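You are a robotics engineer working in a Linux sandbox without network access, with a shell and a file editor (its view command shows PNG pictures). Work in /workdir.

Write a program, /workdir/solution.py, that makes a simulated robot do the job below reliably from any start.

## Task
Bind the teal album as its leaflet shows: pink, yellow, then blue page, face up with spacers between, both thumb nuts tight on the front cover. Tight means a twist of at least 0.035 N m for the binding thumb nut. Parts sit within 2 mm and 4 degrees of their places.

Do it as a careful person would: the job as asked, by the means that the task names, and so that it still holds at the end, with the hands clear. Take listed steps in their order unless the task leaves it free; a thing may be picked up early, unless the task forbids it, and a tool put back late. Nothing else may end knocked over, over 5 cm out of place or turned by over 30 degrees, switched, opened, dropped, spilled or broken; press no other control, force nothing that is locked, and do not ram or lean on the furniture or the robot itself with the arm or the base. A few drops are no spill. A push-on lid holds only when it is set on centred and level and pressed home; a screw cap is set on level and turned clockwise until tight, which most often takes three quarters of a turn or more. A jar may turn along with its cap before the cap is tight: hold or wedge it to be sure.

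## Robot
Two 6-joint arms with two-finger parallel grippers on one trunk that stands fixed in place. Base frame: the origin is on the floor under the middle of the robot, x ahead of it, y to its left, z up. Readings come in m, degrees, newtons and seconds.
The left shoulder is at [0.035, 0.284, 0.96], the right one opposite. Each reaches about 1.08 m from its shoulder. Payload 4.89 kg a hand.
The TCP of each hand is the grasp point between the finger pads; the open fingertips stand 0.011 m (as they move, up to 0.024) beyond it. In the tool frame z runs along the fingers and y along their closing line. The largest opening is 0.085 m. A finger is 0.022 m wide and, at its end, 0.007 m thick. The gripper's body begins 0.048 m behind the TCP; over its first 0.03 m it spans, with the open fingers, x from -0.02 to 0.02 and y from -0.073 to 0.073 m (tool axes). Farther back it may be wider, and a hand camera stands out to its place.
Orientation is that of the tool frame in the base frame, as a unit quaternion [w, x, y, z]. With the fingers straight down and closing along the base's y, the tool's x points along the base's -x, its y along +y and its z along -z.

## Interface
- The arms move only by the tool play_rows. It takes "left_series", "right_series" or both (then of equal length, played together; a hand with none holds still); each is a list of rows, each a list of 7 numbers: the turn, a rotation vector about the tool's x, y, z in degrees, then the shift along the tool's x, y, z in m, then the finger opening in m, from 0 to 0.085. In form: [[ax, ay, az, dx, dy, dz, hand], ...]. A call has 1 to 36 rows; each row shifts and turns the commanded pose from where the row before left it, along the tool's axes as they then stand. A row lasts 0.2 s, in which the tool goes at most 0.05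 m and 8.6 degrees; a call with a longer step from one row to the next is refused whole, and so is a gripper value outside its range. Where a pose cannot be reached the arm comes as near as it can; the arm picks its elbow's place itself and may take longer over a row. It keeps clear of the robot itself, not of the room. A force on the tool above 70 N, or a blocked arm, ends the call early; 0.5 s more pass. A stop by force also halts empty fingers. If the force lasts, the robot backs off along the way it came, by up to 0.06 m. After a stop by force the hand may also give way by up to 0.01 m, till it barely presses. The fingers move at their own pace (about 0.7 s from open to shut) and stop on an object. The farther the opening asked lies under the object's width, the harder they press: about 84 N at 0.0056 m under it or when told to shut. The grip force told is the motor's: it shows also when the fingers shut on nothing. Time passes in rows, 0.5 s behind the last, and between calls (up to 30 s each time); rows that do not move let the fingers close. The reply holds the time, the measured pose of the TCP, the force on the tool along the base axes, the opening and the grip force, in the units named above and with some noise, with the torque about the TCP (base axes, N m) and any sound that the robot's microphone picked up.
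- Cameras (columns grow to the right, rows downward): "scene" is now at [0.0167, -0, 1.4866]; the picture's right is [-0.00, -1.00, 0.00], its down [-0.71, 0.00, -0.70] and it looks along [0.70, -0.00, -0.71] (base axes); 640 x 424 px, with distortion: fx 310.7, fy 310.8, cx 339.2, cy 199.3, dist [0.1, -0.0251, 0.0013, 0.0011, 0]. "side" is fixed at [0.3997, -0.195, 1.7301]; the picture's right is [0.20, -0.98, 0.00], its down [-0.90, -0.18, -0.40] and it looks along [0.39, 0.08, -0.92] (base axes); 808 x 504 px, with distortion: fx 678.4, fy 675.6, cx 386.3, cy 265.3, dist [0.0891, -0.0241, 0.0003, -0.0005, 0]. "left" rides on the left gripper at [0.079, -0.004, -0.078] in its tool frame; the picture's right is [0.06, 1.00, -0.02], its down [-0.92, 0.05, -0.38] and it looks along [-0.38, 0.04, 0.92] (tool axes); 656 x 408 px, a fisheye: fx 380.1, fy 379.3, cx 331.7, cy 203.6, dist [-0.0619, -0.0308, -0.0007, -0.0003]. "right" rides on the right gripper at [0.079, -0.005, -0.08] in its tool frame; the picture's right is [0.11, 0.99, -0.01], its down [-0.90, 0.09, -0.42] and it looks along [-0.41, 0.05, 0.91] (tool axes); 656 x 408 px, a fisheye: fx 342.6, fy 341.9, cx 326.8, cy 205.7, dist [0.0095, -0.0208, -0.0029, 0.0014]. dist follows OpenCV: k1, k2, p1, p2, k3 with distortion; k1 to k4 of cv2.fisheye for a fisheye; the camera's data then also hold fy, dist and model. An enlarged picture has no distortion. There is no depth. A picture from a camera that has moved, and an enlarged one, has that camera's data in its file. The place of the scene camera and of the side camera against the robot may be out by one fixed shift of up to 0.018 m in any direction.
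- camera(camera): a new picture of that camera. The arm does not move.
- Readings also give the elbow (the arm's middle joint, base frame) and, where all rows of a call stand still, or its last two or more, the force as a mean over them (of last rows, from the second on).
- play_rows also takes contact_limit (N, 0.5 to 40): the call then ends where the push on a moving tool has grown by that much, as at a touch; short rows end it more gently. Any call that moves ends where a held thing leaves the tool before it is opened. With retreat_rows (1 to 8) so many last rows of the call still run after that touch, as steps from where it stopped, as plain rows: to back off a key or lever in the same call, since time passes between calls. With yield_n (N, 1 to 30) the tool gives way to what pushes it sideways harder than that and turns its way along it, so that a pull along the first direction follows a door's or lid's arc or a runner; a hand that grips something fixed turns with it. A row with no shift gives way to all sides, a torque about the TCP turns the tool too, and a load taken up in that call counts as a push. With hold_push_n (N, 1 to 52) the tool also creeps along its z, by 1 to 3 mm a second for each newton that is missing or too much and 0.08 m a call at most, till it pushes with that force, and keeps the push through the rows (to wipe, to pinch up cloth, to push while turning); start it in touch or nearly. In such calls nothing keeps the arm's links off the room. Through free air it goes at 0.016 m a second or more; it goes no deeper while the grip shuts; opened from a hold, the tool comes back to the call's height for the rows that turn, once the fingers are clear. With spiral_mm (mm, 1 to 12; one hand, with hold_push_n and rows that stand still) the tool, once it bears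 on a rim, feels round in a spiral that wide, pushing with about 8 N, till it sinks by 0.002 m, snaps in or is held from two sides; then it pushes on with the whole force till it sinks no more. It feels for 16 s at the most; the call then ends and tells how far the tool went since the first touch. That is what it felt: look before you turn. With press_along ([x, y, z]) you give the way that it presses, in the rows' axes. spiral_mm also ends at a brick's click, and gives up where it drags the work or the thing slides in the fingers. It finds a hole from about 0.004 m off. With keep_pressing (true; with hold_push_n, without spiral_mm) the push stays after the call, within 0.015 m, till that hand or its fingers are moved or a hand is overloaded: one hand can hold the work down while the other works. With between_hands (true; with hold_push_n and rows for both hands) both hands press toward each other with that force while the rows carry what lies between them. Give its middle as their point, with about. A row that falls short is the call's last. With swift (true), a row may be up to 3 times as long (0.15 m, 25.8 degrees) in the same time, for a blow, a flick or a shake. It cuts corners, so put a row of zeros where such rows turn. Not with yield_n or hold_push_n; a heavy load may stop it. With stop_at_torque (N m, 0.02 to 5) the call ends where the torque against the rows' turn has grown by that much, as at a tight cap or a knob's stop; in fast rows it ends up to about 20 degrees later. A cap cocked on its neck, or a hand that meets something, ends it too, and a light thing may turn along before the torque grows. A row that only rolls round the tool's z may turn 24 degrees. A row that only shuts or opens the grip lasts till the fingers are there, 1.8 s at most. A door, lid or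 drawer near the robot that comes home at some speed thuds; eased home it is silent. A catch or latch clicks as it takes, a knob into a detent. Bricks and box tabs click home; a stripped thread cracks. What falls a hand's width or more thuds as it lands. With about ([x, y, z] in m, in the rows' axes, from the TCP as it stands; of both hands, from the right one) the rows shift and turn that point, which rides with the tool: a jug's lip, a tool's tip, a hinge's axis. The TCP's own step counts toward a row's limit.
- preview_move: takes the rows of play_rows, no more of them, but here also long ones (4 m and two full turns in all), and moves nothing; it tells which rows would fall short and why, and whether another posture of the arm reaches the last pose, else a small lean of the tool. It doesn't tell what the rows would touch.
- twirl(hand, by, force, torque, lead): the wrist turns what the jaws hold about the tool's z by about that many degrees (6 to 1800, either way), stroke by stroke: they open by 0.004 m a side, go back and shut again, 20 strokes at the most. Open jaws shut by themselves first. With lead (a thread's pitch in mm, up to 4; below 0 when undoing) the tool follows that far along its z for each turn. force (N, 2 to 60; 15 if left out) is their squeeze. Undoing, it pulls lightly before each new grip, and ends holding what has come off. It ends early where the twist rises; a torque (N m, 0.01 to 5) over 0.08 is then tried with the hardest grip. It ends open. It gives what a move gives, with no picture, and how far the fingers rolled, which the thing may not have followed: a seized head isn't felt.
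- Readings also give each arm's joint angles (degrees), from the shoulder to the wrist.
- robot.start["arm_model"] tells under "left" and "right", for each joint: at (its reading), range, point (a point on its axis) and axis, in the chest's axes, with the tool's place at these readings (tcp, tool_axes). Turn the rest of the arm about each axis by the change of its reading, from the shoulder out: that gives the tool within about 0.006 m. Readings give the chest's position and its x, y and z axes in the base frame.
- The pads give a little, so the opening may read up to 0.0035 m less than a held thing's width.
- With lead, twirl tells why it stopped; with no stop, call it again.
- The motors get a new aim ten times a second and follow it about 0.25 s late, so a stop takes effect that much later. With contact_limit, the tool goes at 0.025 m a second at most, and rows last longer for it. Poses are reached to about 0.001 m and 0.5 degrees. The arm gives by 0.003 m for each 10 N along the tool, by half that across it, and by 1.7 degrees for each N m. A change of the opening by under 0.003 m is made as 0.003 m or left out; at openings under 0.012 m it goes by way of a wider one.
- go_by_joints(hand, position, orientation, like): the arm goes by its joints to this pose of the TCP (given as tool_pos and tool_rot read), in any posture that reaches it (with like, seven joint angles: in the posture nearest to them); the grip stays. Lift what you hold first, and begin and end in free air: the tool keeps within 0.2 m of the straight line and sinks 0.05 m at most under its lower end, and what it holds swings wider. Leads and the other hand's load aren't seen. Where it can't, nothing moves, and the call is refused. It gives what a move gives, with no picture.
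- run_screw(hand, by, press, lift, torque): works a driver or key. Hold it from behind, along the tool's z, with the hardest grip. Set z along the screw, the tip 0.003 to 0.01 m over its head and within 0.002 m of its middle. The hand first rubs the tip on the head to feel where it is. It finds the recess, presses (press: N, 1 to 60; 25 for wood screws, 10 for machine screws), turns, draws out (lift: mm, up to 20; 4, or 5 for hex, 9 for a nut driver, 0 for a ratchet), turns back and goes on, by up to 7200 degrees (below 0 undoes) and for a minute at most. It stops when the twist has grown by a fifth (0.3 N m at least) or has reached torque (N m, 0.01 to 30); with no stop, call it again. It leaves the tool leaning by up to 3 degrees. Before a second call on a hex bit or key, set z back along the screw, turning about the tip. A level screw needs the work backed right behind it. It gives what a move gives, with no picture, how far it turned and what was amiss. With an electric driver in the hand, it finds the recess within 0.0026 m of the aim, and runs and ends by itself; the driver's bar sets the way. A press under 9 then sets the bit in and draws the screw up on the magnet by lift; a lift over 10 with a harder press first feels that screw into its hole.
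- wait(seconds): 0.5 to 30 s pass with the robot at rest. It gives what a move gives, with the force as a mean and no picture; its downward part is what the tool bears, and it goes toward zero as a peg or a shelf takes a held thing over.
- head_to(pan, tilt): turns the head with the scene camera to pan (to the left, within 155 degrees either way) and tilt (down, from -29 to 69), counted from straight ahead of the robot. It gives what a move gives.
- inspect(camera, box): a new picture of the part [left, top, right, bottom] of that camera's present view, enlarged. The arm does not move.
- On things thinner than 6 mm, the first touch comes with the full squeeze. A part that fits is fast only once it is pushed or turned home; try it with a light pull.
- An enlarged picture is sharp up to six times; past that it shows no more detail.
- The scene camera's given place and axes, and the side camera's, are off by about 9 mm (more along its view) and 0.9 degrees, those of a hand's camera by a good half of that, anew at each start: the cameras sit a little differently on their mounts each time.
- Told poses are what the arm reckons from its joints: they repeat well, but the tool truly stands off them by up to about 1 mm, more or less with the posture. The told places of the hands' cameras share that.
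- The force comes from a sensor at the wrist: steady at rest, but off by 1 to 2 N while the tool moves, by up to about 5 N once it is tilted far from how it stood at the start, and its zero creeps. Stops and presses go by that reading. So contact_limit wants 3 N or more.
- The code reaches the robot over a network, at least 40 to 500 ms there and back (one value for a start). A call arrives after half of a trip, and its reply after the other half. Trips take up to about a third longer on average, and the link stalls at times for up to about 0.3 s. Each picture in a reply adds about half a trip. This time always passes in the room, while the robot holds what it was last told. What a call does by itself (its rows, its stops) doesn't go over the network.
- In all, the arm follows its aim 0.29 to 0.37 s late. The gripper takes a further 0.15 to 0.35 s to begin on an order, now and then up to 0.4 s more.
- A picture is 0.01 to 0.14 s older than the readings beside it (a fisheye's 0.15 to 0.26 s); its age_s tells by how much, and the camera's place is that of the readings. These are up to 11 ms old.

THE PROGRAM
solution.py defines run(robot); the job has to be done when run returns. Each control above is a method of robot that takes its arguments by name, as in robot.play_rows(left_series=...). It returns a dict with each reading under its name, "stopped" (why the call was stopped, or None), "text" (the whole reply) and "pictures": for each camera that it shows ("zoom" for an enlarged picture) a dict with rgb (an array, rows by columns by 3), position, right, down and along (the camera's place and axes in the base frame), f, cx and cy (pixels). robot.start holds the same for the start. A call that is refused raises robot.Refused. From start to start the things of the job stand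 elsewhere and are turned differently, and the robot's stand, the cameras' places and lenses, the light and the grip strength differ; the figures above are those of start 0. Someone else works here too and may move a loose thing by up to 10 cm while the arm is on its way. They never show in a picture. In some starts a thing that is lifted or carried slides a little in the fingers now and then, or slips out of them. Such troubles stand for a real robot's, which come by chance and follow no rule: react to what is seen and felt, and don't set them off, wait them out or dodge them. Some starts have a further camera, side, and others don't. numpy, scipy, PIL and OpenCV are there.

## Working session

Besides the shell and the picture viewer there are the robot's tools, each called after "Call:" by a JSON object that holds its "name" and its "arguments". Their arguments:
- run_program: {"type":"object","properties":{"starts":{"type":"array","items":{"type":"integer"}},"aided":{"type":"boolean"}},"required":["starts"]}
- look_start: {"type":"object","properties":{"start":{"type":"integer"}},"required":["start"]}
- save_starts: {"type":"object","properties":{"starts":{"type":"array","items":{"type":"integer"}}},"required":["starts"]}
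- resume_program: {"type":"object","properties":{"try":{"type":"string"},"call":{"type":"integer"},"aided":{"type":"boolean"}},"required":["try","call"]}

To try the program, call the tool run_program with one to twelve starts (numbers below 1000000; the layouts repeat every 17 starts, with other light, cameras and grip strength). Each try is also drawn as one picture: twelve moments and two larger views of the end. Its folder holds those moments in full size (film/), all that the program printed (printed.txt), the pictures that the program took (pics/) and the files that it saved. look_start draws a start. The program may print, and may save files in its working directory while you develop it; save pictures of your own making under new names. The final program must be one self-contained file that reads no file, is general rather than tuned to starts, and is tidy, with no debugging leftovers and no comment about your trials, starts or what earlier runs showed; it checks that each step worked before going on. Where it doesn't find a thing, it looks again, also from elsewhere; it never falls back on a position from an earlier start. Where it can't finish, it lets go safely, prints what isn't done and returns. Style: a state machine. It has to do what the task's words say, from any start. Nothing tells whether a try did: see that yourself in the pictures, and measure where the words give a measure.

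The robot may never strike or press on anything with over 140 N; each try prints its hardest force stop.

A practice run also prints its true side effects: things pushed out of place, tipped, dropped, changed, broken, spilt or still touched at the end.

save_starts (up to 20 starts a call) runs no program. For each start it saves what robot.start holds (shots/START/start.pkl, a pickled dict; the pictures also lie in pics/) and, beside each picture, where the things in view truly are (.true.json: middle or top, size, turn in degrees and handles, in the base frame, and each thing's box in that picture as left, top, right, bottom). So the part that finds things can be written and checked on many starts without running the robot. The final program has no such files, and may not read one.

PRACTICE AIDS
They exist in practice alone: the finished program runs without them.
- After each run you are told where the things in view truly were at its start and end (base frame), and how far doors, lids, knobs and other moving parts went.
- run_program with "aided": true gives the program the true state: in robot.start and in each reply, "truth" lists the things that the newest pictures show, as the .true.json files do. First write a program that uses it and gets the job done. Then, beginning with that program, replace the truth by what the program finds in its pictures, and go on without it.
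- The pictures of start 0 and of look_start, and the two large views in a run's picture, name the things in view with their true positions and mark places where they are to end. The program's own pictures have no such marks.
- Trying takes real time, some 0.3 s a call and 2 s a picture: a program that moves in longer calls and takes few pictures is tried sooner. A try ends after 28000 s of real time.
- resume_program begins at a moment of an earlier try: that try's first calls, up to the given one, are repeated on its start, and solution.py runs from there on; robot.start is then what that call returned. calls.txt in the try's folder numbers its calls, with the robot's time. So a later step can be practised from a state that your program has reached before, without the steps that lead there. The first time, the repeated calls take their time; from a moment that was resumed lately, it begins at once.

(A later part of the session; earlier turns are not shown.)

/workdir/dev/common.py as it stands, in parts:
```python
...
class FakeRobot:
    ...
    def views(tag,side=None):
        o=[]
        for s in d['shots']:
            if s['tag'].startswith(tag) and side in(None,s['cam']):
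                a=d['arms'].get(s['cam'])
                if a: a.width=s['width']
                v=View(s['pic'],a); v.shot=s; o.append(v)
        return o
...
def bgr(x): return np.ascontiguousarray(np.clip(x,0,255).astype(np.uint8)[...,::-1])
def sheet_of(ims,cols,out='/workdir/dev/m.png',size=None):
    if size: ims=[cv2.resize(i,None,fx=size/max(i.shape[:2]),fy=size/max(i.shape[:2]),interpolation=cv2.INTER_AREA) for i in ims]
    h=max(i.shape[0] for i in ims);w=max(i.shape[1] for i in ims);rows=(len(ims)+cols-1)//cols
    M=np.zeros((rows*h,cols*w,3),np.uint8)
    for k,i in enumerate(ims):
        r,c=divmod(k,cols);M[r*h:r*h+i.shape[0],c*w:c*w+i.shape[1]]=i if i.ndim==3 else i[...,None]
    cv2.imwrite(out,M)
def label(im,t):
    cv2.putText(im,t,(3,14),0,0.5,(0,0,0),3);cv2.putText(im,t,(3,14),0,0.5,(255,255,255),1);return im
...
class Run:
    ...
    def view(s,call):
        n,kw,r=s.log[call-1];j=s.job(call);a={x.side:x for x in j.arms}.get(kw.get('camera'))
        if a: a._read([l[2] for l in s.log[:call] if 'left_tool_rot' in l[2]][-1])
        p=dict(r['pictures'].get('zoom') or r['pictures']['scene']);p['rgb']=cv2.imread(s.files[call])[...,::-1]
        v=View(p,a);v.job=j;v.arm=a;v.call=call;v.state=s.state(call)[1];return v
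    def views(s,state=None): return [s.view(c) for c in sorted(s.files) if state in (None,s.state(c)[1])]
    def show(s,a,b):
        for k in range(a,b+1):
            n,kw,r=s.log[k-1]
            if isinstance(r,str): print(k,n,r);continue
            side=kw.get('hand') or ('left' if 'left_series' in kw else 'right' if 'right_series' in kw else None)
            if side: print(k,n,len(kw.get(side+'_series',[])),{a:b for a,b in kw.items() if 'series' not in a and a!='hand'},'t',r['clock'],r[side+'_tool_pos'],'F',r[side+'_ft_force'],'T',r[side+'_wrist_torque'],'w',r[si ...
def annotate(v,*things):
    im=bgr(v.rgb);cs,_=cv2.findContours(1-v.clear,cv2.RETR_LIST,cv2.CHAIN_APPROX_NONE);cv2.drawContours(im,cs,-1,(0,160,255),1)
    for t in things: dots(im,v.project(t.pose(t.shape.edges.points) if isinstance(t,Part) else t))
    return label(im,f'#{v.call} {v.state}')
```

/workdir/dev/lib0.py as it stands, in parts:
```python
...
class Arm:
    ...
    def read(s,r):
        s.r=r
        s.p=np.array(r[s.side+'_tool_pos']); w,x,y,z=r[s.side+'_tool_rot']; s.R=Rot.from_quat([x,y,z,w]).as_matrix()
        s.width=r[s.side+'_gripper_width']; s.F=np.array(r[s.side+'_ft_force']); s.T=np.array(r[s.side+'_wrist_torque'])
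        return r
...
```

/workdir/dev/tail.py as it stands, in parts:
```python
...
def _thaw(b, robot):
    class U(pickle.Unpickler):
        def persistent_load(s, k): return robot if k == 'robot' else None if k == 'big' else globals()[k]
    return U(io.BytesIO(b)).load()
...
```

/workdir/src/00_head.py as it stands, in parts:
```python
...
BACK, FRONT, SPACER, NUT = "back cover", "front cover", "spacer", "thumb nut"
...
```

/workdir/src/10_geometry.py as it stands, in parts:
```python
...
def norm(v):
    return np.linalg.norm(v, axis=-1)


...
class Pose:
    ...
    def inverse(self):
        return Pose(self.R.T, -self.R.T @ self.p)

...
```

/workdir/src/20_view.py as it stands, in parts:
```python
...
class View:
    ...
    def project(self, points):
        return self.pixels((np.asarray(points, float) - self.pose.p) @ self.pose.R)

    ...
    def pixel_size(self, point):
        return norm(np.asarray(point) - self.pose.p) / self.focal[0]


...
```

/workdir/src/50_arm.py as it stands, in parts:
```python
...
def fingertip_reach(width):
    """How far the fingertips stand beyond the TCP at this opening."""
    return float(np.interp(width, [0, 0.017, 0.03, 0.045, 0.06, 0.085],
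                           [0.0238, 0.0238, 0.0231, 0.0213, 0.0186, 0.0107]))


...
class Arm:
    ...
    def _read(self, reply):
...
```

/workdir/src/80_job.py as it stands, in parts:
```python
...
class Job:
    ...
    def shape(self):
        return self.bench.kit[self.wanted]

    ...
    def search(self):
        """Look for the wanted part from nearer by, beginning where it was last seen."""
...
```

View /workdir/dev/m.png

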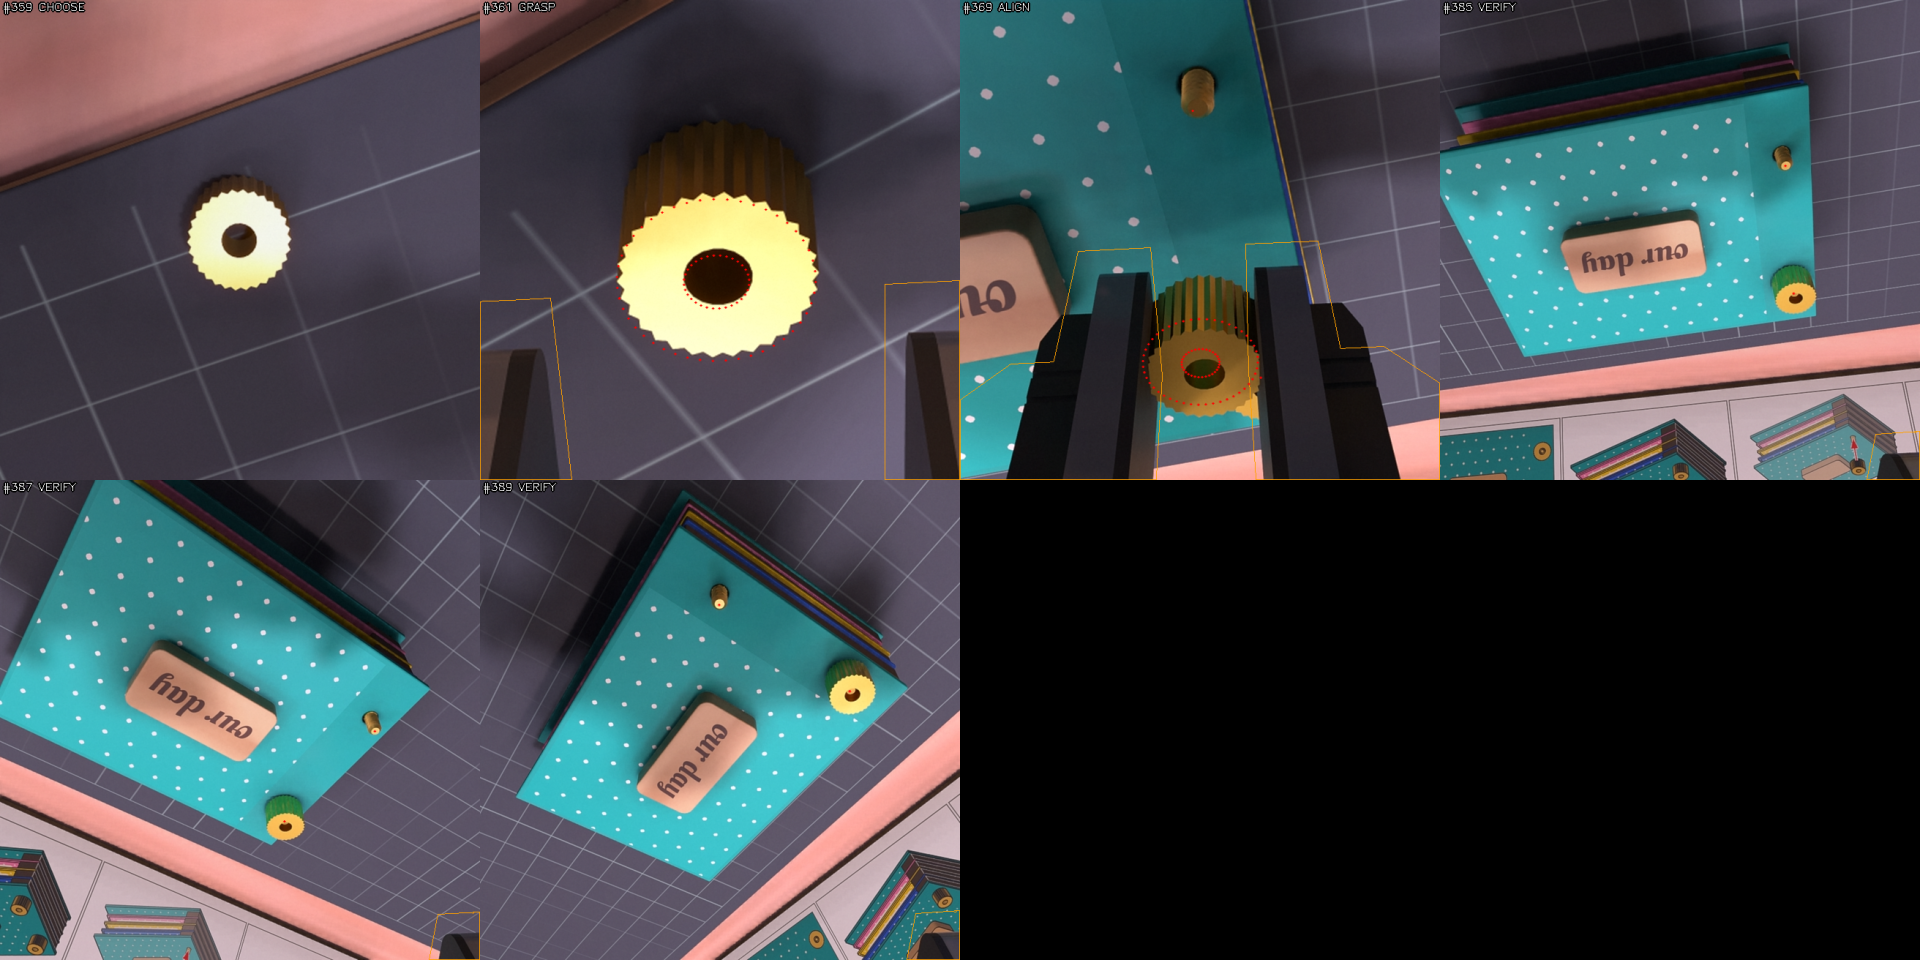

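```bash
cd /workdir && python3 - <<'E'
import glob,re
for f in sorted(glob.glob('runs/021_*/notes.txt')):
    L=open(f).read().split('\n'); zs=[]; out=[]
    for l in L:
        m=re.search(r'album \[\s*(\S+)\s+(\S+)\s+([\d.]+)\s*\]',l)
        if m and l[0]=='#':
            zs.append(float(m[3]))
            if 'MOUNT' in l: out.append([l.split()[6][0],'dz %.1f'%(zs[-1]-zs[0]),re.search(r'hold \[(.*?)\]',l)[1].split()[2],0,0,[]])
        if '> mount' in l: out[-1][3]=float(l.split()[-1])
        if 'twist roll' in l: w=l.split(); out[-1][4]+=int(w[4])-int(w[3]); out[-1][5].append(float(w[6]))
    print(f[9:16],[round(z-zs[0],1) for z in zs[1:9]]) if zs else 0
    for o in out: print('    ',*o[:5],o[5][:2])
E
```

```text
start18 [0.4, -0.1, -1.0, -0.4, -0.6, 0.0, 0.1, -1.0]
     l dz -1.0 15.9 -3.1 2523 [0.5, 0.8]
     r dz -1.0 15.4 -3.0 2512 [0.2, 0.7]
start20 [-0.2, -0.3, -0.2, 0.4, -0.2, -0.2, -0.2, -0.2]
     r dz 0.2 15.7 -4.2 1845 [0.4, 0.6]
     r dz 0.2 14.8 -4.3 1878 [0.3, 0.6]
start21 [0.5, 0.3, 0.2, 0.5, 0.2, 0.1, 0.4, 0.5]
     l dz 0.2 15.7 -4.7 1801 [0.4, 0.7]
     r dz 0.2 14.9 -2.8 157 [-0.1]
start22 [0.2, 0.5, -0.4, -0.1, 0.2, -0.1, -0.5, 0.4]
     r dz 0.4 15.3 -3.4 1838 [0.4, 0.4]
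     r dz 0.4 14.5 -1.6 0 []
     r dz 0.4 14.1 -0.9 0 []
     r dz 0.4 14. -3.9 1840 [0.3, 0.6]
start23 [0.2, 0.1, 0.4, 0.3, 0.3, 0.3, 0.5, 0.8]
     r dz 0.8 16.2 -5.2 2055 [0.3, 0.8]
     l dz 0.8 15.5 -1.3 0 []
     l dz 0.8 15. -4.2 2062 [0.2, 0.9]
start24 [-0.2, 0.6, -0.2, 0.8, 0.5, 0.6]
start25 [0.0, 0.2, 0.0, 0.3, 0.3, -0.1, 0.2, 0.2]
     l dz 0.4 15.8 -2.9 2333 [0.3, 0.7]
     l dz 0.4 15.5 -2.8 2312 [0.3, -0.2]
start27 [0.2, 0.5, 0.1, 0.5, 0.8, 0.4, 0.3, 1.0]
     r dz 0.7 15.5 -3.1 2625 [0.6, 1.0]
     r dz 0.7 15.4 -2.8 2620 [0.1, 0.8]
start28 [0.4, 0.6, 0.7, 0.4, 0.4, 0.4, 0.4, 0.3]
     l dz 0.4 15.9 -2.5 2499 [0.4, 0.6]
     r dz 0.4 15.6 -3.0 2502 [0.5, 0.9]
start32 [0.5, -0.1, 0.0, 0.3, 0.3, 0.2, 0.2, 0.2]
     r dz 0.3 16.2 -4.9 1933 [0.3, 0.6]
     r dz 0.3 15.6 -4.1 1931 [0.3, 0.9]
start33 [-0.1, -1.1, 0.1, -0.2, -0.6, 0.0, -0.9]
```

```bash
cd /workdir && grep "twist\|mount" runs/021_start25/notes.txt | cut -c1-130 | head -20; for n in 20 22 24 32; do echo == $n; grep -B1 "> GRASP" runs/021_start$n/notes.txt | grep -v "^--" | cut -c1-90; done; grep -B4 -A2 "> ALIGN" runs/021_start{18,20,33}/notes.txt | cut -c18-150
```

```text
   > mount -2.9
   > twist roll 7 150 sunk 0.3 [ 0.33 -0.73 10.31] [ 0.8 -0.6  9.1] 0.01 60.5
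   > twist roll -150 150 sunk 0.7 [-0.02 -1.5   9.78] [ 0.2 -1.7  8.9] -0.04 60.6
   > twist roll -150 150 sunk 0.5 [-0.12 -1.66  9.73] [-1.1  1.5  9.6] -0.01 60.1
   #300 stopped in row 26 (left hand): the torque grew by the amount asked; the commanded pose is now the meas
   > twist roll -150 62 sunk 0.3 [-0.34 -1.54  9.8 ] [ 0.7 -0.9  1.7] 0.01 61.1
   > twists -0.018 [ 0.01  0.01 -0.   -0.   -0.01  0.01 -0.01  0.01 -0.    0.01  0.01 -0.
   > twist roll -150 150 sunk 0.9 [ 0.49 -2.2   8.21] [ 1.2 -1.1  8.9] 0.0 60.9
   > twist roll -150 150 sunk 0.6 [ 0.49  0.12 10.01] [-0.9  0.8  9.2] -0.01 61.2
   > twist roll -150 150 sunk 0.7 [-0.21 -1.46  9.47] [ 0.9 -0.1  8.7] -0.01 61.1
   #354 stopped in row 6 (left hand): the torque grew by the amount asked; the commanded pose is now the measu
   > twist roll -150 -118 sunk -0.1 [0.45 0.14 9.79] [ 0.4 -1.8  1. ] 0.0 60.6
   > twists -0.018 [ 0.01 -0.01  0.02  0.02  0.02  0.01  0.02 -0.    0.02 -0.01 -0.    0.03
   > twist roll -150 150 sunk 0.6 [ 0.45 -2.28 10.24] [ 0.2 -0.3  8.9] 0.0 60.5
   #394 stopped in row 19 (left hand): the torque grew by the amount asked; the commanded pose is now the meas
   > twist roll -150 -4 sunk 0.5 [-0.04 -2.31  9.98] [-0.2 -1.   1.3] -0.05 60.8
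   > twists -0.004 [0.02 0.04 0.17]
   > mount -2.8
   > twist roll 4 150 sunk 0.3 [ 0.65 -0.56 10.34] [ 0.7 -0.9  9.3] -0.01 61.0
   #438 stopped in row 4 (left hand): the torque grew by the amount asked; the commanded pose is now the measu
== 20
#228 t532 cpu46 GRASP spacer right w85.1 F[-0.04 -0.63  0.6 ]
   > GRASP, spacer: the fingers did not close on it
   #247 stopped in row 1 (right hand): the held thing left the tool; the commanded pose is
   > GRASP, spacer: the fingers did not close on it
#252 t575 cpu50 GRASP spacer right w85.1 F[-0.24 -0.68  0.14]
   > GRASP, spacer: it is no longer between the fingers
== 22
#52 t120 cpu14 GRASP spacer left w85.1 F[-0.08 -0.01 -0.4 ]
   > GRASP, spacer: the fingers did not close on it
   #179 stopped in row 2 (left hand): the held thing left the tool; the commanded pose is 
   > GRASP, spacer: the fingers did not close on it
#255 t586 cpu69 GRASP spacer left w84.8 F[-0.2   0.36 -0.62]
   > GRASP, spacer: the fingers did not close on it
#268 t621 cpu75 GRASP spacer right w85.1 F[ 0.34 -0.92 -0.07]
   > GRASP, spacer: the fingers did not close on it
== 24
   #167 heard: thud
   > GRASP, spacer: the fingers did not close on it
== 32
#216 t503 cpu33 GRASP spacer right w85.2 F[ 0.61 -0.43  0.18]
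   > GRASP, spacer: it is no longer between the fingers
   #229 stopped in row 2 (right hand): the held thing left the tool; the commanded pose is
   > GRASP, spacer: the fingers did not close on it
notes.txt-#157 t411 cpu31 CHOOSE spacer left w84.8 F[-0.07 -0.04  0.41]
notes.txt-#160 t425 cpu32 GRASP spacer right w85.2 F[-0.35  0.29 -0.38]
notes.txt-#168 t442 cpu32 ALIGN spacer right w17.3 F[-0.8 -0.1 -0.9] hold [ 0.1  0.4 17.2] tilt 0.3
notes.txt-   #169 stopped in row 16 (right hand): the held thing left the tool; the commanded pose is now the measured o
notes.txt:   > ALIGN, spacer: the arm stopped (stopped in row 16 (right hand): the held thing left the tool; the commanded pose is no
notes.txt-#169 t446 cpu32 RECOVER spacer right w0.0 F[-0.48  0.64 -0.41] hold [ 0.1  0.4 17.2] tilt 0.3
notes.txt-#171 t450 cpu32 CHOOSE spacer right w26.0 F[-0.25  0.32 -0.61]

notes.txt-#182 t423 cpu35 CHOOSE blue page right w84.7 F[-0.24 -0.72  0.24]
notes.txt-#185 t435 cpu35 GRASP blue page left w85.1 F[-0.44 -0.54  0.61]
notes.txt-#193 t448 cpu35 ALIGN blue page left w23.1 F[-0.2 -0.3  0.7] hold [56.2 -0.5 24.2] tilt 0.2
notes.txt-   #194 stopped in row 6 (left hand): the held thing left the tool; the commanded pose is now the measured one
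notes.txt:   > ALIGN, blue page: the arm stopped (stopped in row 6 (left hand): the held thing left the tool; the commanded pose is n
notes.txt-#194 t450 cpu35 RECOVER blue page left w0.0 F[-0.1  0.   1.1] hold [56.2 -0.5 24.2] tilt 0.2
notes.txt-#196 t454 cpu35 CHOOSE blue page left w31.8 F[-0.34 -0.45  0.92]

notes.txt-#256 t630 cpu38 CHOOSE front cover left w34.0 F[-0.3  0.  -0.9]
notes.txt-#260 t646 cpu39 GRASP front cover right w85.3 F[-0.58  0.73  0.23]
notes.txt-#268 t664 cpu39 ALIGN front cover right w24.4 F[-0.1  0.5 -0.2] hold [54.8 -0.4 24.6] tilt 0.6
notes.txt-   #269 stopped in row 5 (right hand): the held thing left the tool; the commanded pose is now the measured on
notes.txt:   > ALIGN, front cover: the arm stopped (stopped in row 5 (right hand): the held thing left the tool; the commanded pose i
notes.txt-#269 t666 cpu39 RECOVER front cover right w0.0 F[-0.5 -0.2  0.1] hold [54.8 -0.4 24.6] tilt 0.6
notes.txt-#271 t670 cpu39 CHOOSE front cover right w34.0 F[-0.65  0.1   0.05]
```

```bash
cd /workdir/dev && cat > gr.py <<'E'
from common import *
# grasps of spacers: plan and outcome
ims=[]
for name in sys.argv[1:]:
  for d in sorted(glob.glob('/workdir/runs/'+name)):
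    r=Run(d.split('/')[-1])
    for k,(c,st,_) in enumerate(r.states[:-1]):
        if st!='GRASP': continue
        j=_thaw(r.states[k][2],None); j2=_thaw(r.states[k+1][2],None); end=r.states[k+1][0]
        if j.wanted!=SPACER: continue
        closes=[i+1 for i in range(c,end) if r.log[i][0]=='play_rows' and list(r.log[i][1].values())[0][0][6]==0]
        if not closes: continue
        a=j2.arm; w=r.log[closes[0]-1][2][a.side+'_gripper_width']; g=r.log[closes[0]-1][2][a.side+'_grip_force']; a._read(r.log[closes[0]-2][2])
        P=j2.part.pose; T=P.inverse()@a.pose
        tips=T(np.array([(x,0,fingertip_reach(0.017)) for x in (-0.011,0.011)]))[:,2]*1e3
        ok=r.states[k+1][1]!='RECOVER'
        pitch=np.degrees(np.arcsin(T.R[1,2])); tw=np.degrees(np.arcsin(T.R[0,0]))
        if ok and tips.min()<-5.5 and abs(pitch)<3 and abs(tw)<3 and P.tilt<8: continue
        print(r.name[4:],closes[0],a.side[0],'OK ' if ok else 'BAD','tips',tips.round(1),'pitch %.0f twist %.0f shift %.0f'%(pitch,tw,T((0,0,.024))[1]*1e3),'roll %.0f slope %.0f'%tuple(np.degrees(np.arcsin(P.R[2,:2]))),'top-mat %.1f'%((P.p[2]-j.bench.mat.p[2])*1e3),'w %.1f>%.1f'%(a.width*1e3,w*1e3),g,'sc %.2f'%j2.part.score,(a.reply['stopped'] or '')[:17])
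        if not ok:
            v=r.view(max(x for x in r.files if x<closes[0])); ims.append(label(annotate(v,j2.part),' '*16+r.name[4:]))
if ims: sheet_of(ims,min(4,len(ims)),size=450)
E
python3 gr.py '021_*'
```

```text
Traceback (most recent call last):
  File "/workdir/dev/gr.py", line 9, in <module>
    j=_thaw(r.states[k][2],None); j2=_thaw(r.states[k+1][2],None); end=r.states[k+1][0]
      ^^^^^
NameError: name '_thaw' is not defined
```

View /workdir/dev/m.png

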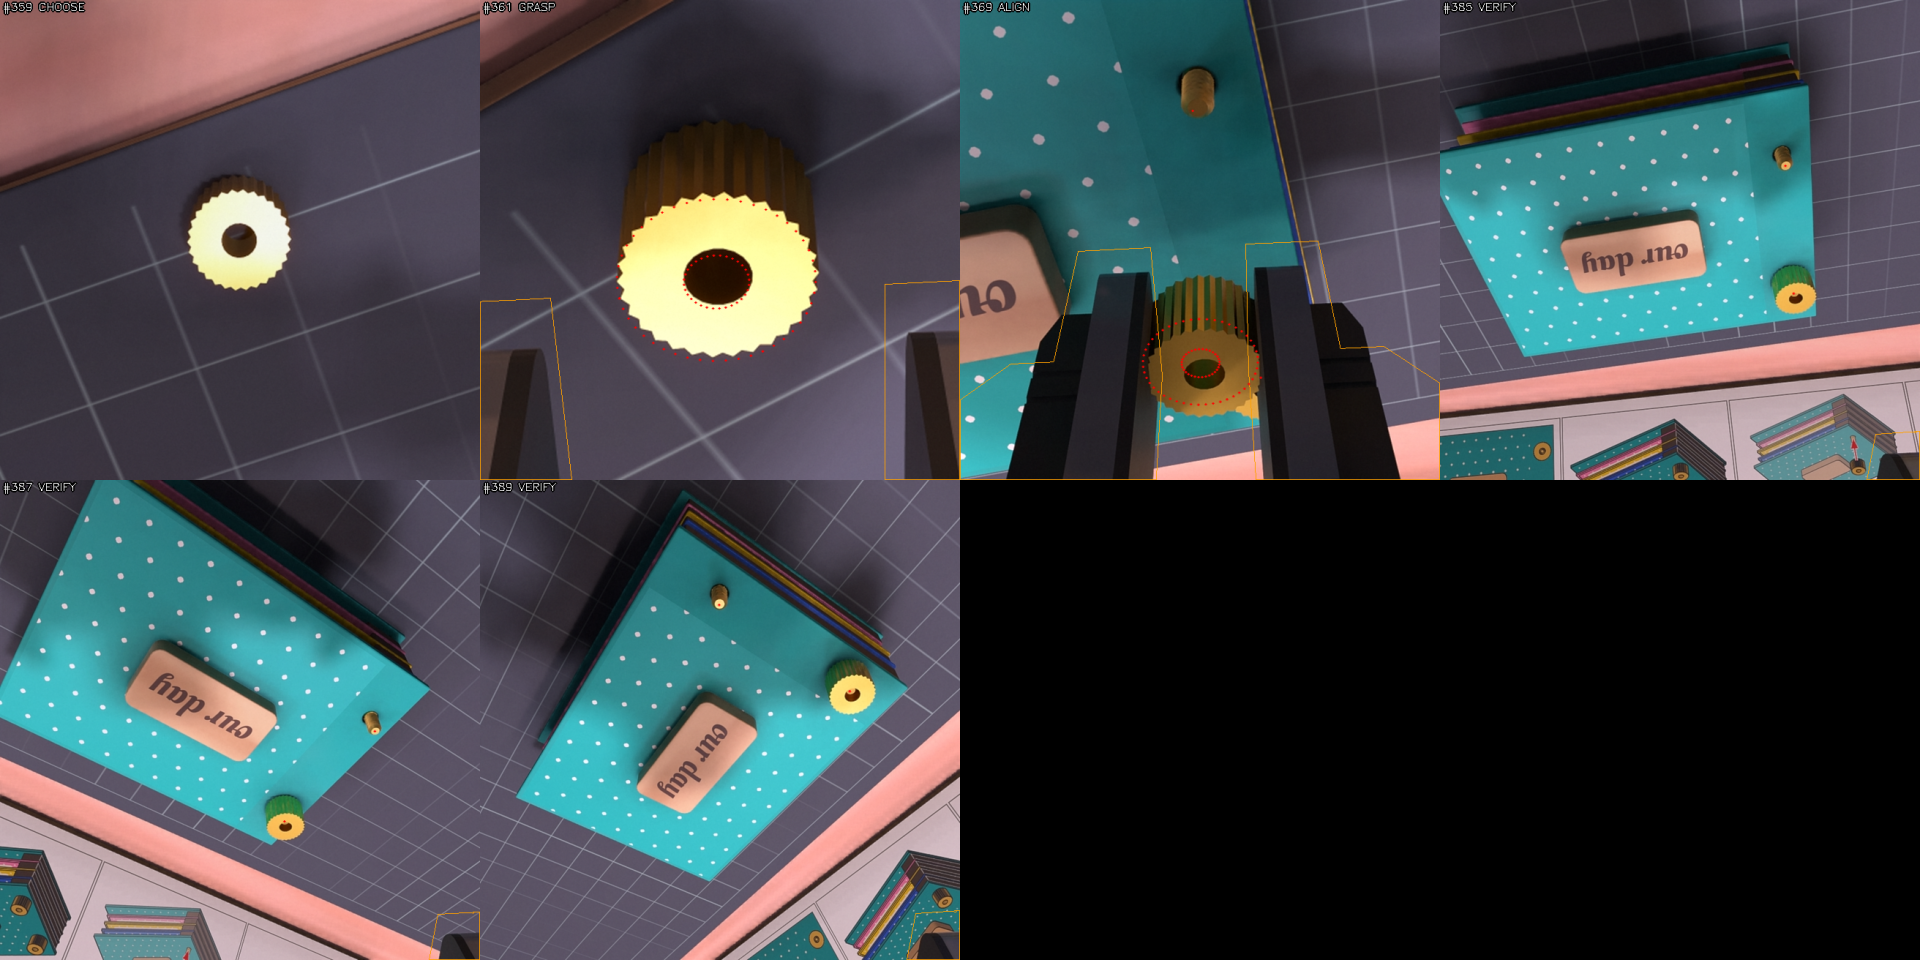

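```bash
cd /workdir/dev && echo "thaw=lambda b:_thaw(b,None)" >> common.py && sed -i 's/_thaw(\(r.states\[k[+1]*\]\[2\]\),None)/thaw(\1)/g' gr.py && python3 gr.py '021_*'
```

```text
start18 58 l OK  tips [-6.3 -6.3] pitch -0 twist -0 shift 0 roll -7 slope -5 top-mat 4.9 w 25.6>17.5 40.4 sc 0.97 
start18 180 r OK  tips [-4.7 10.8] pitch 45 twist -0 shift -7 roll 3 slope -0 top-mat 6.8 w 25.6>17.3 39.9 sc 0.95 
start18 237 l OK  tips [-6.2 -2.4] pitch -10 twist -0 shift 9 roll -0 slope 0 top-mat 6.7 w 25.2>17.3 39.7 sc 0.80 
start20 235 r BAD tips [ 6.2 -6.4] pitch -19 twist -42 shift -3 roll -0 slope 0 top-mat 7.7 w 75.2>0.0 80.4 sc 0.88 
start20 247 r BAD tips [ 5.6 -7. ] pitch -26 twist -32 shift -3 roll 0 slope -0 top-mat 7.4 w 53.2>0.0 71.8 sc 0.85 
start20 265 r OK  tips [-6.9  8.6] pitch 45 twist -0 shift 4 roll -0 slope 0 top-mat 7.3 w 25.2>17.1 91.4 sc 0.80 
start21 112 l OK  tips [-7.1 -3.2] pitch -10 twist -0 shift -4 roll -2 slope 4 top-mat 4.3 w 25.6>17.7 33.4 sc 1.00 
start21 221 r OK  tips [-6.9 -3.1] pitch 10 twist 0 shift 4 roll -0 slope 0 top-mat 7.6 w 26.0>17.7 33.0 sc 1.00 
start22 59 l BAD tips [-0.5 -0.5] pitch -0 twist 0 shift 1 roll 0 slope -0 top-mat 1.0 w 24.8>0.0 20.3 sc 0.98 
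start22 179 l BAD tips [-2.8  4.6] pitch 11 twist -50 shift 3 roll 0 slope 0 top-mat 0.6 w 75.2>0.0 24.0 sc 0.97 
start22 192 r OK  tips [ 8.9 -6.6] pitch 33 twist 27 shift -9 roll 8 slope -3 top-mat 4.9 w 52.4>18.0 29.8 sc 0.67 
start22 206 r OK  tips [-3.9 -5.9] pitch -5 twist -0 shift 10 roll -0 slope 0 top-mat 7.5 w 25.6>17.3 29.2 sc 1.00 
start22 262 l BAD tips [-0.6 -0.6] pitch -0 twist -0 shift -0 roll 0 slope -0 top-mat -0.1 w 24.8>0.0 20.1 sc 0.99 
start22 275 r BAD tips [-1.5 -1.5] pitch 0 twist 0 shift -0 roll -0 slope -0 top-mat 1.3 w 24.8>0.0 20.8 sc 0.99 
start23 60 l OK  tips [-6.9 -3. ] pitch 10 twist -0 shift 3 roll -0 slope -5 top-mat 4.0 w 24.8>16.8 41.1 sc 0.99 
start23 222 r OK  tips [-1.9 -5.7] pitch -10 twist -0 shift -4 roll 3 slope -0 top-mat 7.7 w 25.2>16.8 40.9 sc 1.00 
start24 111 l OK  tips [-4.6 -6.5] pitch -5 twist -0 shift -3 roll 0 slope 0 top-mat 1.1 w 24.9>17.1 55.8 sc 1.00 
start24 166 r BAD tips [0.  1.9] pitch -5 twist 0 shift 10 roll 0 slope 0 top-mat 0.6 w 25.5>0.0 44.5 sc 0.98 
start24 178 r OK  tips [-5.5  7.1] pitch 35 twist -0 shift 5 roll -9 slope -2 top-mat 4.3 w 25.5>17.1 55.9 sc 0.90 
start25 54 r OK  tips [-4.8 -4.8] pitch 0 twist 0 shift 0 roll 0 slope -0 top-mat 0.6 w 25.2>16.8 60.6 sc 0.75 
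start25 108 r OK  tips [-4.9 -4.9] pitch 0 twist 0 shift -0 roll 4 slope -0 top-mat 1.0 w 25.5>17.1 60.7 sc 0.98 
start27 165 r OK  tips [-5.1 -7. ] pitch -5 twist 0 shift -2 roll -2 slope 4 top-mat 5.7 w 25.2>17.6 43.1 sc 0.99 
start27 220 r OK  tips [-7.   0.5] pitch -20 twist -0 shift -6 roll 0 slope 0 top-mat 7.9 w 25.2>17.6 44.0 sc 1.00 
start28 224 r OK  tips [-6.2 11.8] pitch -55 twist 0 shift 20 roll 0 slope -0 top-mat 7.3 w 26.0>17.2 82.9 sc 0.99 
start28 240 r OK  tips [-5.9 -3.9] pitch 5 twist 0 shift -10 roll -0 slope 0 top-mat 7.0 w 24.8>17.2 82.6 sc 1.00 
start32 229 r BAD tips [10.  -5.6] pitch -24 twist 35 shift -2 roll 27 slope -0 top-mat 4.5 w 76.0>0.0 54.2 sc 0.58 
start32 241 r OK  tips [-5.3 -7.1] pitch 5 twist 0 shift 2 roll -0 slope 0 top-mat 1.6 w 25.6>17.5 67.8 sc 0.60 
start33 169 r OK  tips [-3.5 -5.4] pitch 5 twist 0 shift 1 roll 2 slope -6 top-mat 5.0 w 24.4>17.2 74.0 sc 1.00 
start33 224 r OK  tips [-6.6 -4.7] pitch 5 twist 0 shift 2 roll 0 slope -0 top-mat 7.1 w 25.6>16.8 73.7 sc 0.79 
```

View /workdir/dev/m.png

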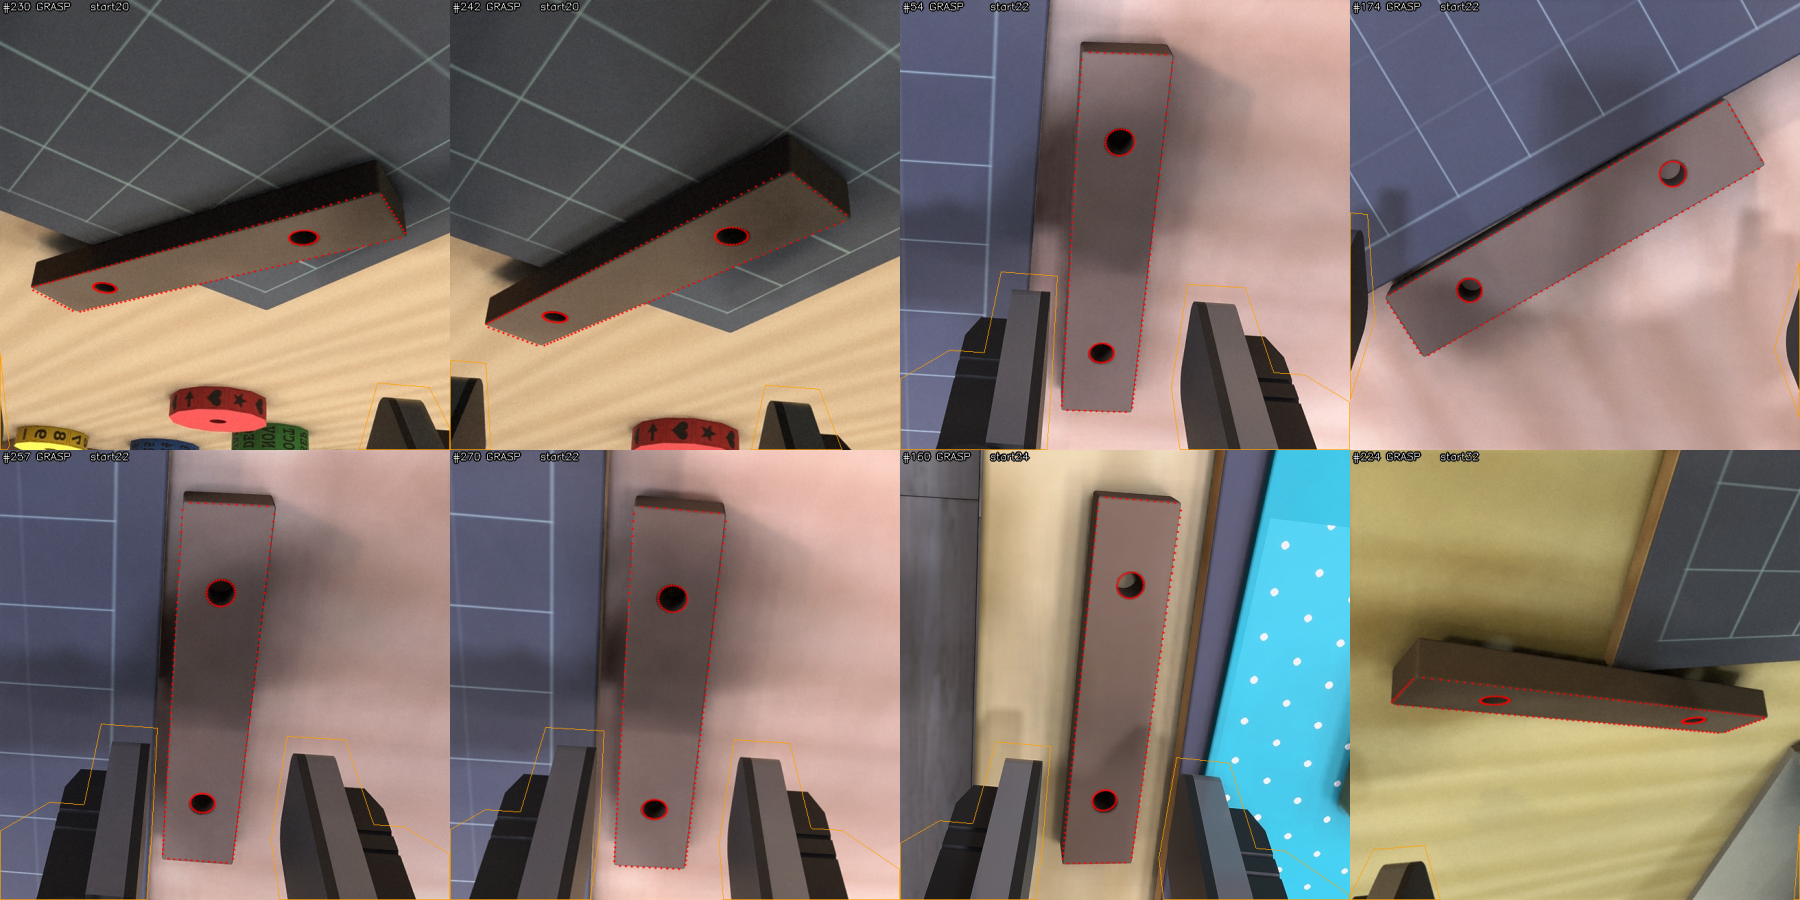

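```bash
cd /workdir/dev && python3 -c "
from common import *
r=Run('021_start24'); r.show(163,168)
r=Run('021_start22'); r.show(57,60); r.show(260,263); r.show(273,276)" | cut -c1-150; sed -n '/^#2[5-9]. t/p;/^#30. t/p' ../runs/021_start22/notes.txt | cut -c1-110
```

```text
163 play_rows 4 {} t 354.8 [0.7802, -0.1659, 0.7748] F [-0.1, -0.6, -0.2] T [0.07, -0.02, 0.01] w 0.0255 0.0 
164 play_rows 11 {'contact_limit': 4} t 357.8 [0.7806, -0.1658, 0.7644] F [-0.1, -0.6, 0.6] T [0.07, -0.03, 0.01] w 0.0255 0.2 stopped in row 11 (righ
165 play_rows 1 {} t 358.7 [0.7807, -0.1656, 0.7655] F [-0.7, 0.1, 0.3] T [-0.04, -0.11, 0.0] w 0.0255 0.1 
166 play_rows 4 {} t 360.1 [0.7807, -0.1655, 0.7658] F [-0.1, -0.3, -0.7] T [0.03, -0.02, -0.01] w 0.0 44.5 stopped in row 3 (right hand): the held th
167 play_rows 4 {} t 362.2 [0.7808, -0.1656, 0.7654] F [0.2, 0.1, -1.0] T [-0.03, 0.03, 0.0] w 0.0249 0.0 
168 play_rows 3 {} t 363.6 [0.7808, -0.1656, 0.7654] F [0.0, -0.2, -0.9] T [0.0, 0.01, -0.01] w 0.0249 0.1 
57 play_rows 4 {} t 131.7 [0.5813, 0.2869, 0.785] F [-0.2, 0.3, 0.3] T [-0.05, -0.02, 0.02] w 0.0248 0.0 
58 play_rows 11 {'contact_limit': 4} t 134.6 [0.5806, 0.2866, 0.7725] F [0.0, -0.3, -0.3] T [0.05, 0.0, -0.01] w 0.0248 0.0 
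59 play_rows 4 {} t 136.7 [0.5806, 0.2868, 0.7732] F [0.1, 0.5, 2.4] T [-0.05, 0.03, 0.01] w 0.0 20.3 
60 play_rows 4 {} t 138.6 [0.5805, 0.2868, 0.7731] F [-0.6, -0.3, 2.5] T [0.05, -0.04, 0.02] w 0.0248 0.0 
260 play_rows 4 {} t 595.3 [0.5876, 0.2836, 0.7837] F [0.1, -0.4, -0.4] T [0.06, 0.0, 0.01] w 0.0248 0.1 
261 play_rows 11 {'contact_limit': 4} t 598.2 [0.5874, 0.2835, 0.7713] F [-0.1, 0.3, 1.1] T [-0.05, 0.0, 0.01] w 0.0248 0.0 
262 play_rows 4 {} t 600.1 [0.5873, 0.2836, 0.773] F [-2.2, 0.5, 7.1] T [0.02, 0.08, 0.02] w 0.0 20.1 
263 play_rows 4 {} t 602.6 [0.5871, 0.2836, 0.7731] F [0.4, -0.1, -0.3] T [0.02, 0.06, -0.01] w 0.0248 0.1 
273 play_rows 4 {} t 628.6 [0.5854, 0.286, 0.785] F [0.7, -0.4, 0.0] T [0.04, 0.09, 0.0] w 0.0248 0.0 
274 play_rows 11 {'contact_limit': 4} t 631.5 [0.5853, 0.286, 0.7719] F [0.6, -0.4, 0.1] T [0.04, 0.16, -0.01] w 0.0248 0.0 
275 play_rows 4 {} t 633.6 [0.5857, 0.2859, 0.7739] F [1.0, -1.1, 3.4] T [0.02, 0.15, -0.02] w 0.0 20.8 
276 play_rows 4 {} t 635.7 [0.5851, 0.2859, 0.7735] F [0.7, -2.0, 4.3] T [0.15, 0.16, 0.0] w 0.0248 0.0 
#251 t574 cpu64 VERIFY blue page left w32.8 F[ 0.   0.1 -1.1]
#253 t578 cpu65 CHOOSE spacer left w84.8 F[-0.42  0.13 -0.49]
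#255 t586 cpu69 GRASP spacer left w84.8 F[-0.2   0.36 -0.62]
#263 t603 cpu71 RECOVER spacer left w24.8 F[ 0.21 -0.07 -0.3 ]
#265 t606 cpu71 CHOOSE spacer left w24.8 F[ 0.   0.1 -1. ]
#268 t621 cpu75 GRASP spacer right w85.1 F[ 0.34 -0.92 -0.07]
#276 t636 cpu76 RECOVER spacer right w24.8 F[ 0.76 -1.5   4.12]
#278 t639 cpu76 CHOOSE spacer right w24.8 F[ 0.5 -0.4 -0.2]
#281 t654 cpu80 GRASP spacer left w85.1 F[ 0.02 -0.02 -0.52]
#289 t670 cpu80 ALIGN spacer left w17.3 F[ 0.1  0.  -1.3] hold [-0.1 -0.  17.3] tilt 0.1
#291 t677 cpu80 THREAD spacer left w17.3 F[-0.22  0.25 -0.51] hold [ 0.1 -0.1 17.2] tilt 0.9 album [747.2  44.
#303 t705 cpu81 VERIFY spacer left w26.5 F[ 0.1 -0.2 -1.1]
#305 t710 cpu81 CHOOSE front cover left w85.1 F[-0.34  0.37 -0.87]
#308 t722 cpu81 GRASP front cover right w85.1 F[ 0.36 -0.3  -0.21]
```

```bash
cd /workdir/dev && python3 -c "
from common import *
r=Run('021_start33'); ims=[annotate(r.view(c)) for c in sorted(r.files) if 271<=c<=276]
r=Run('021_start12'); print(r.start['head pan, tilt']); ims+=[annotate(v) for v in r.views()[:2]]
r=Run('021_start21')
for v in [r.view(c) for c in sorted(r.files) if 390<=c<=446]:
    p=v.project((0.453,0.146,0.744)).astype(int)
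    if p.min()>60 and (v.size-p).min()>60 and len(ims)<8: ims.append(bgr(v.rgb)[p[1]-60:p[1]+60,p[0]-60:p[0]+60]); print(v.size,v.pixel_size((0.453,0.146,0.744)))
sheet_of(ims,4,size=480)"
```

```text
[-34.6, 47.8]
[656 656] 0.000571448445732014
[656 656] 0.000717529023155543
[656 656] 0.0005704263598800607
[656 656] 0.0007237770696524259
```

View /workdir/dev/m.png

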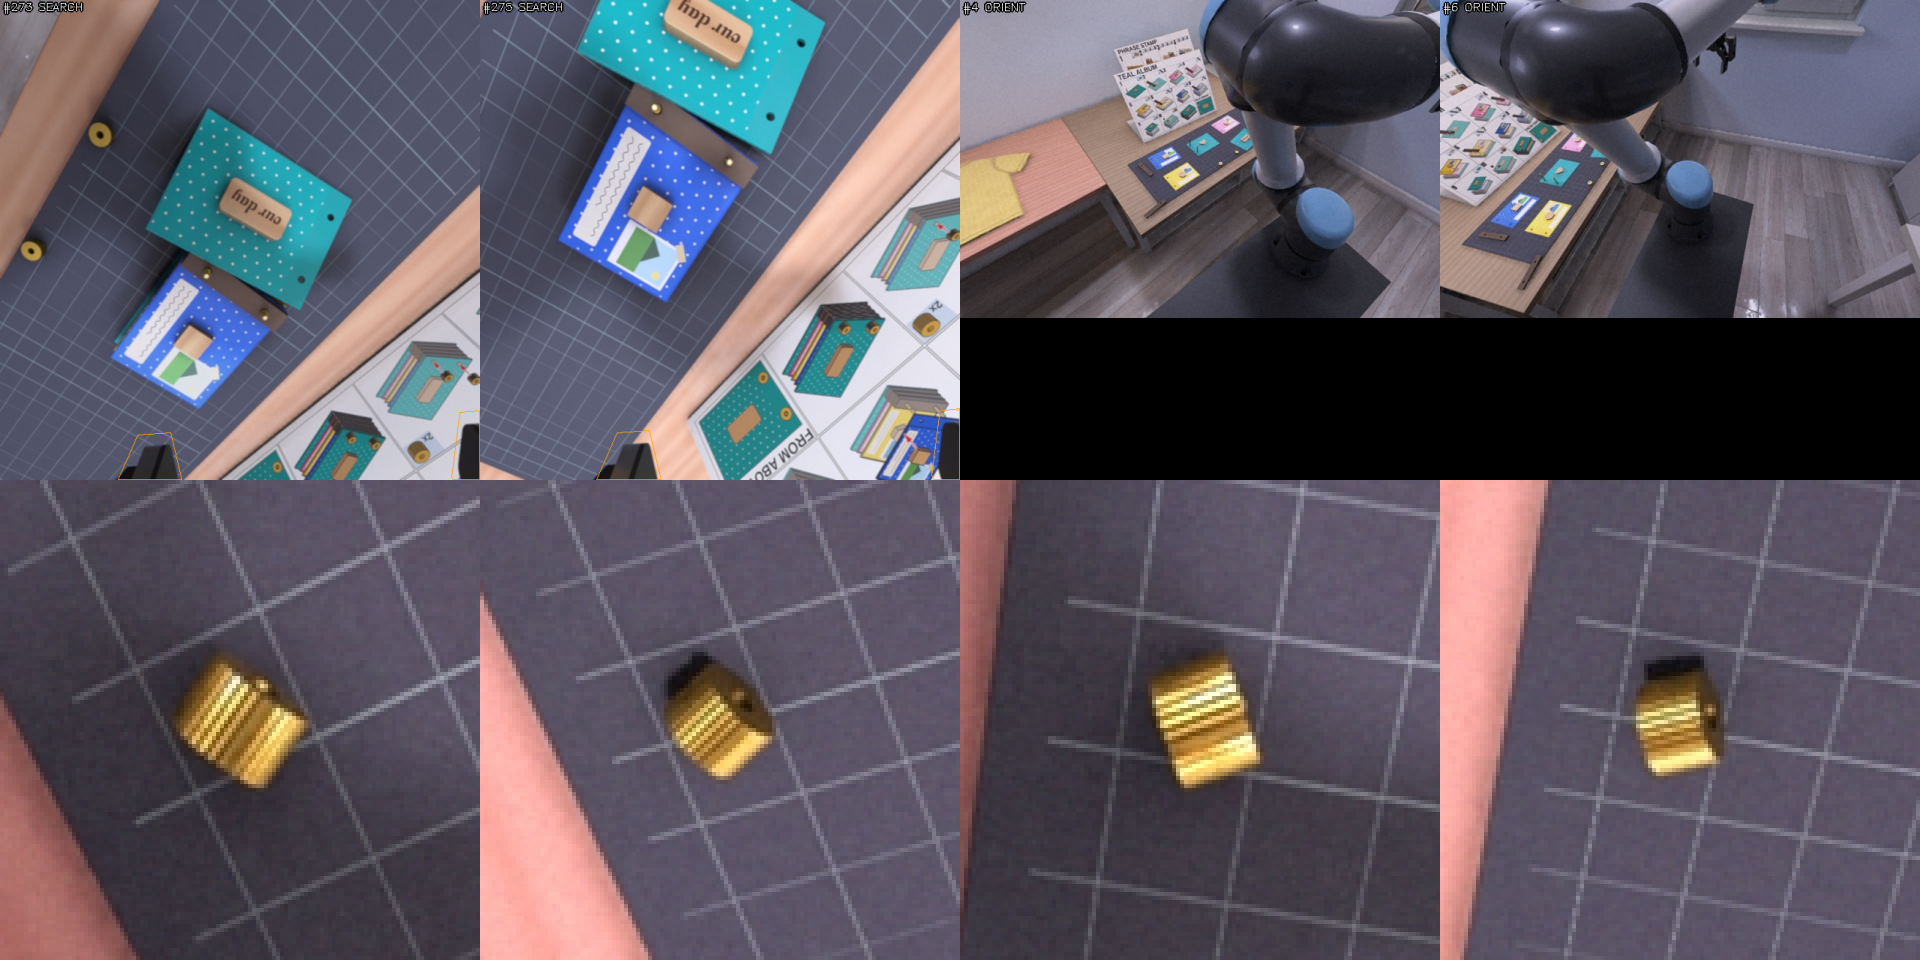

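```bash
cd /workdir/dev && cat > slide.py <<'E'
from common import *
for d in sorted(glob.glob('/workdir/runs/'+sys.argv[1])):
    r=Run(d.split('/')[-1])
    for k,(c,st,b) in enumerate(r.states[:-1]):
        if st!='ALIGN': continue
        j=thaw(b); j2=thaw(r.states[k+1][2])
        if not(j.hold and j2.hold): continue
        h=j.shape.handle; dp=(j2.hold(h)-j.hold(h))*1e3; dr=Rotation.from_matrix(j2.hold.R@j.hold.R.T).as_rotvec(degrees=True)
        if norm(dp)>1.4 or norm(dr)>2.5: print(r.name,c,j.wanted,dp.round(1),dr.round(1),r.states[k+1][1],r.states[k+2][1])
E
python3 slide.py '021_*'; grep -c "rub 0.0016" ../runs/021_*/notes.txt | cut -c13- | paste -sd' '
```

```text
021_start18 265 front cover [-0.3  0.2  3.8] [ 0.1 -0.5 -0.1] THREAD VERIFY
021_start20 112 spacer [0.2 0.7 1.6] [ 0.1 -0.1  0.1] THREAD VERIFY
021_start21 256 front cover [0.4 0.4 2.5] [-0.1 -1.2  0.2] THREAD VERIFY
021_start21 367 thumb nut [-1.8  0.4 -0.2] [-0.  -0.3  0. ] MOUNT SCREW
021_start22 127 spacer [0.3 0.2 0.6] [-2.8 -0.7  0.2] THREAD VERIFY
021_start24 59 spacer [0.2 0.1 0.1] [ 6.5 -0.5 -0. ] THREAD VERIFY
021_start25 163 spacer [ 0.8 -0.5 -1.1] [ 0.3 -0.1  0. ] THREAD VERIFY
021_start32 170 spacer [ 0.1 -0.3  2.6] [ 0.  -0.4 -0.1] THREAD VERIFY
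start12/notes.txt:0 start18/notes.txt:0 start20/notes.txt:0 start21/notes.txt:0 start22/notes.txt:0 start23/notes.txt:0 start24/notes.txt:0 start25/notes.txt:0 start27/notes.txt:0 start28/notes.txt:0 start32/notes.txt:0 start33/notes.txt:0
```

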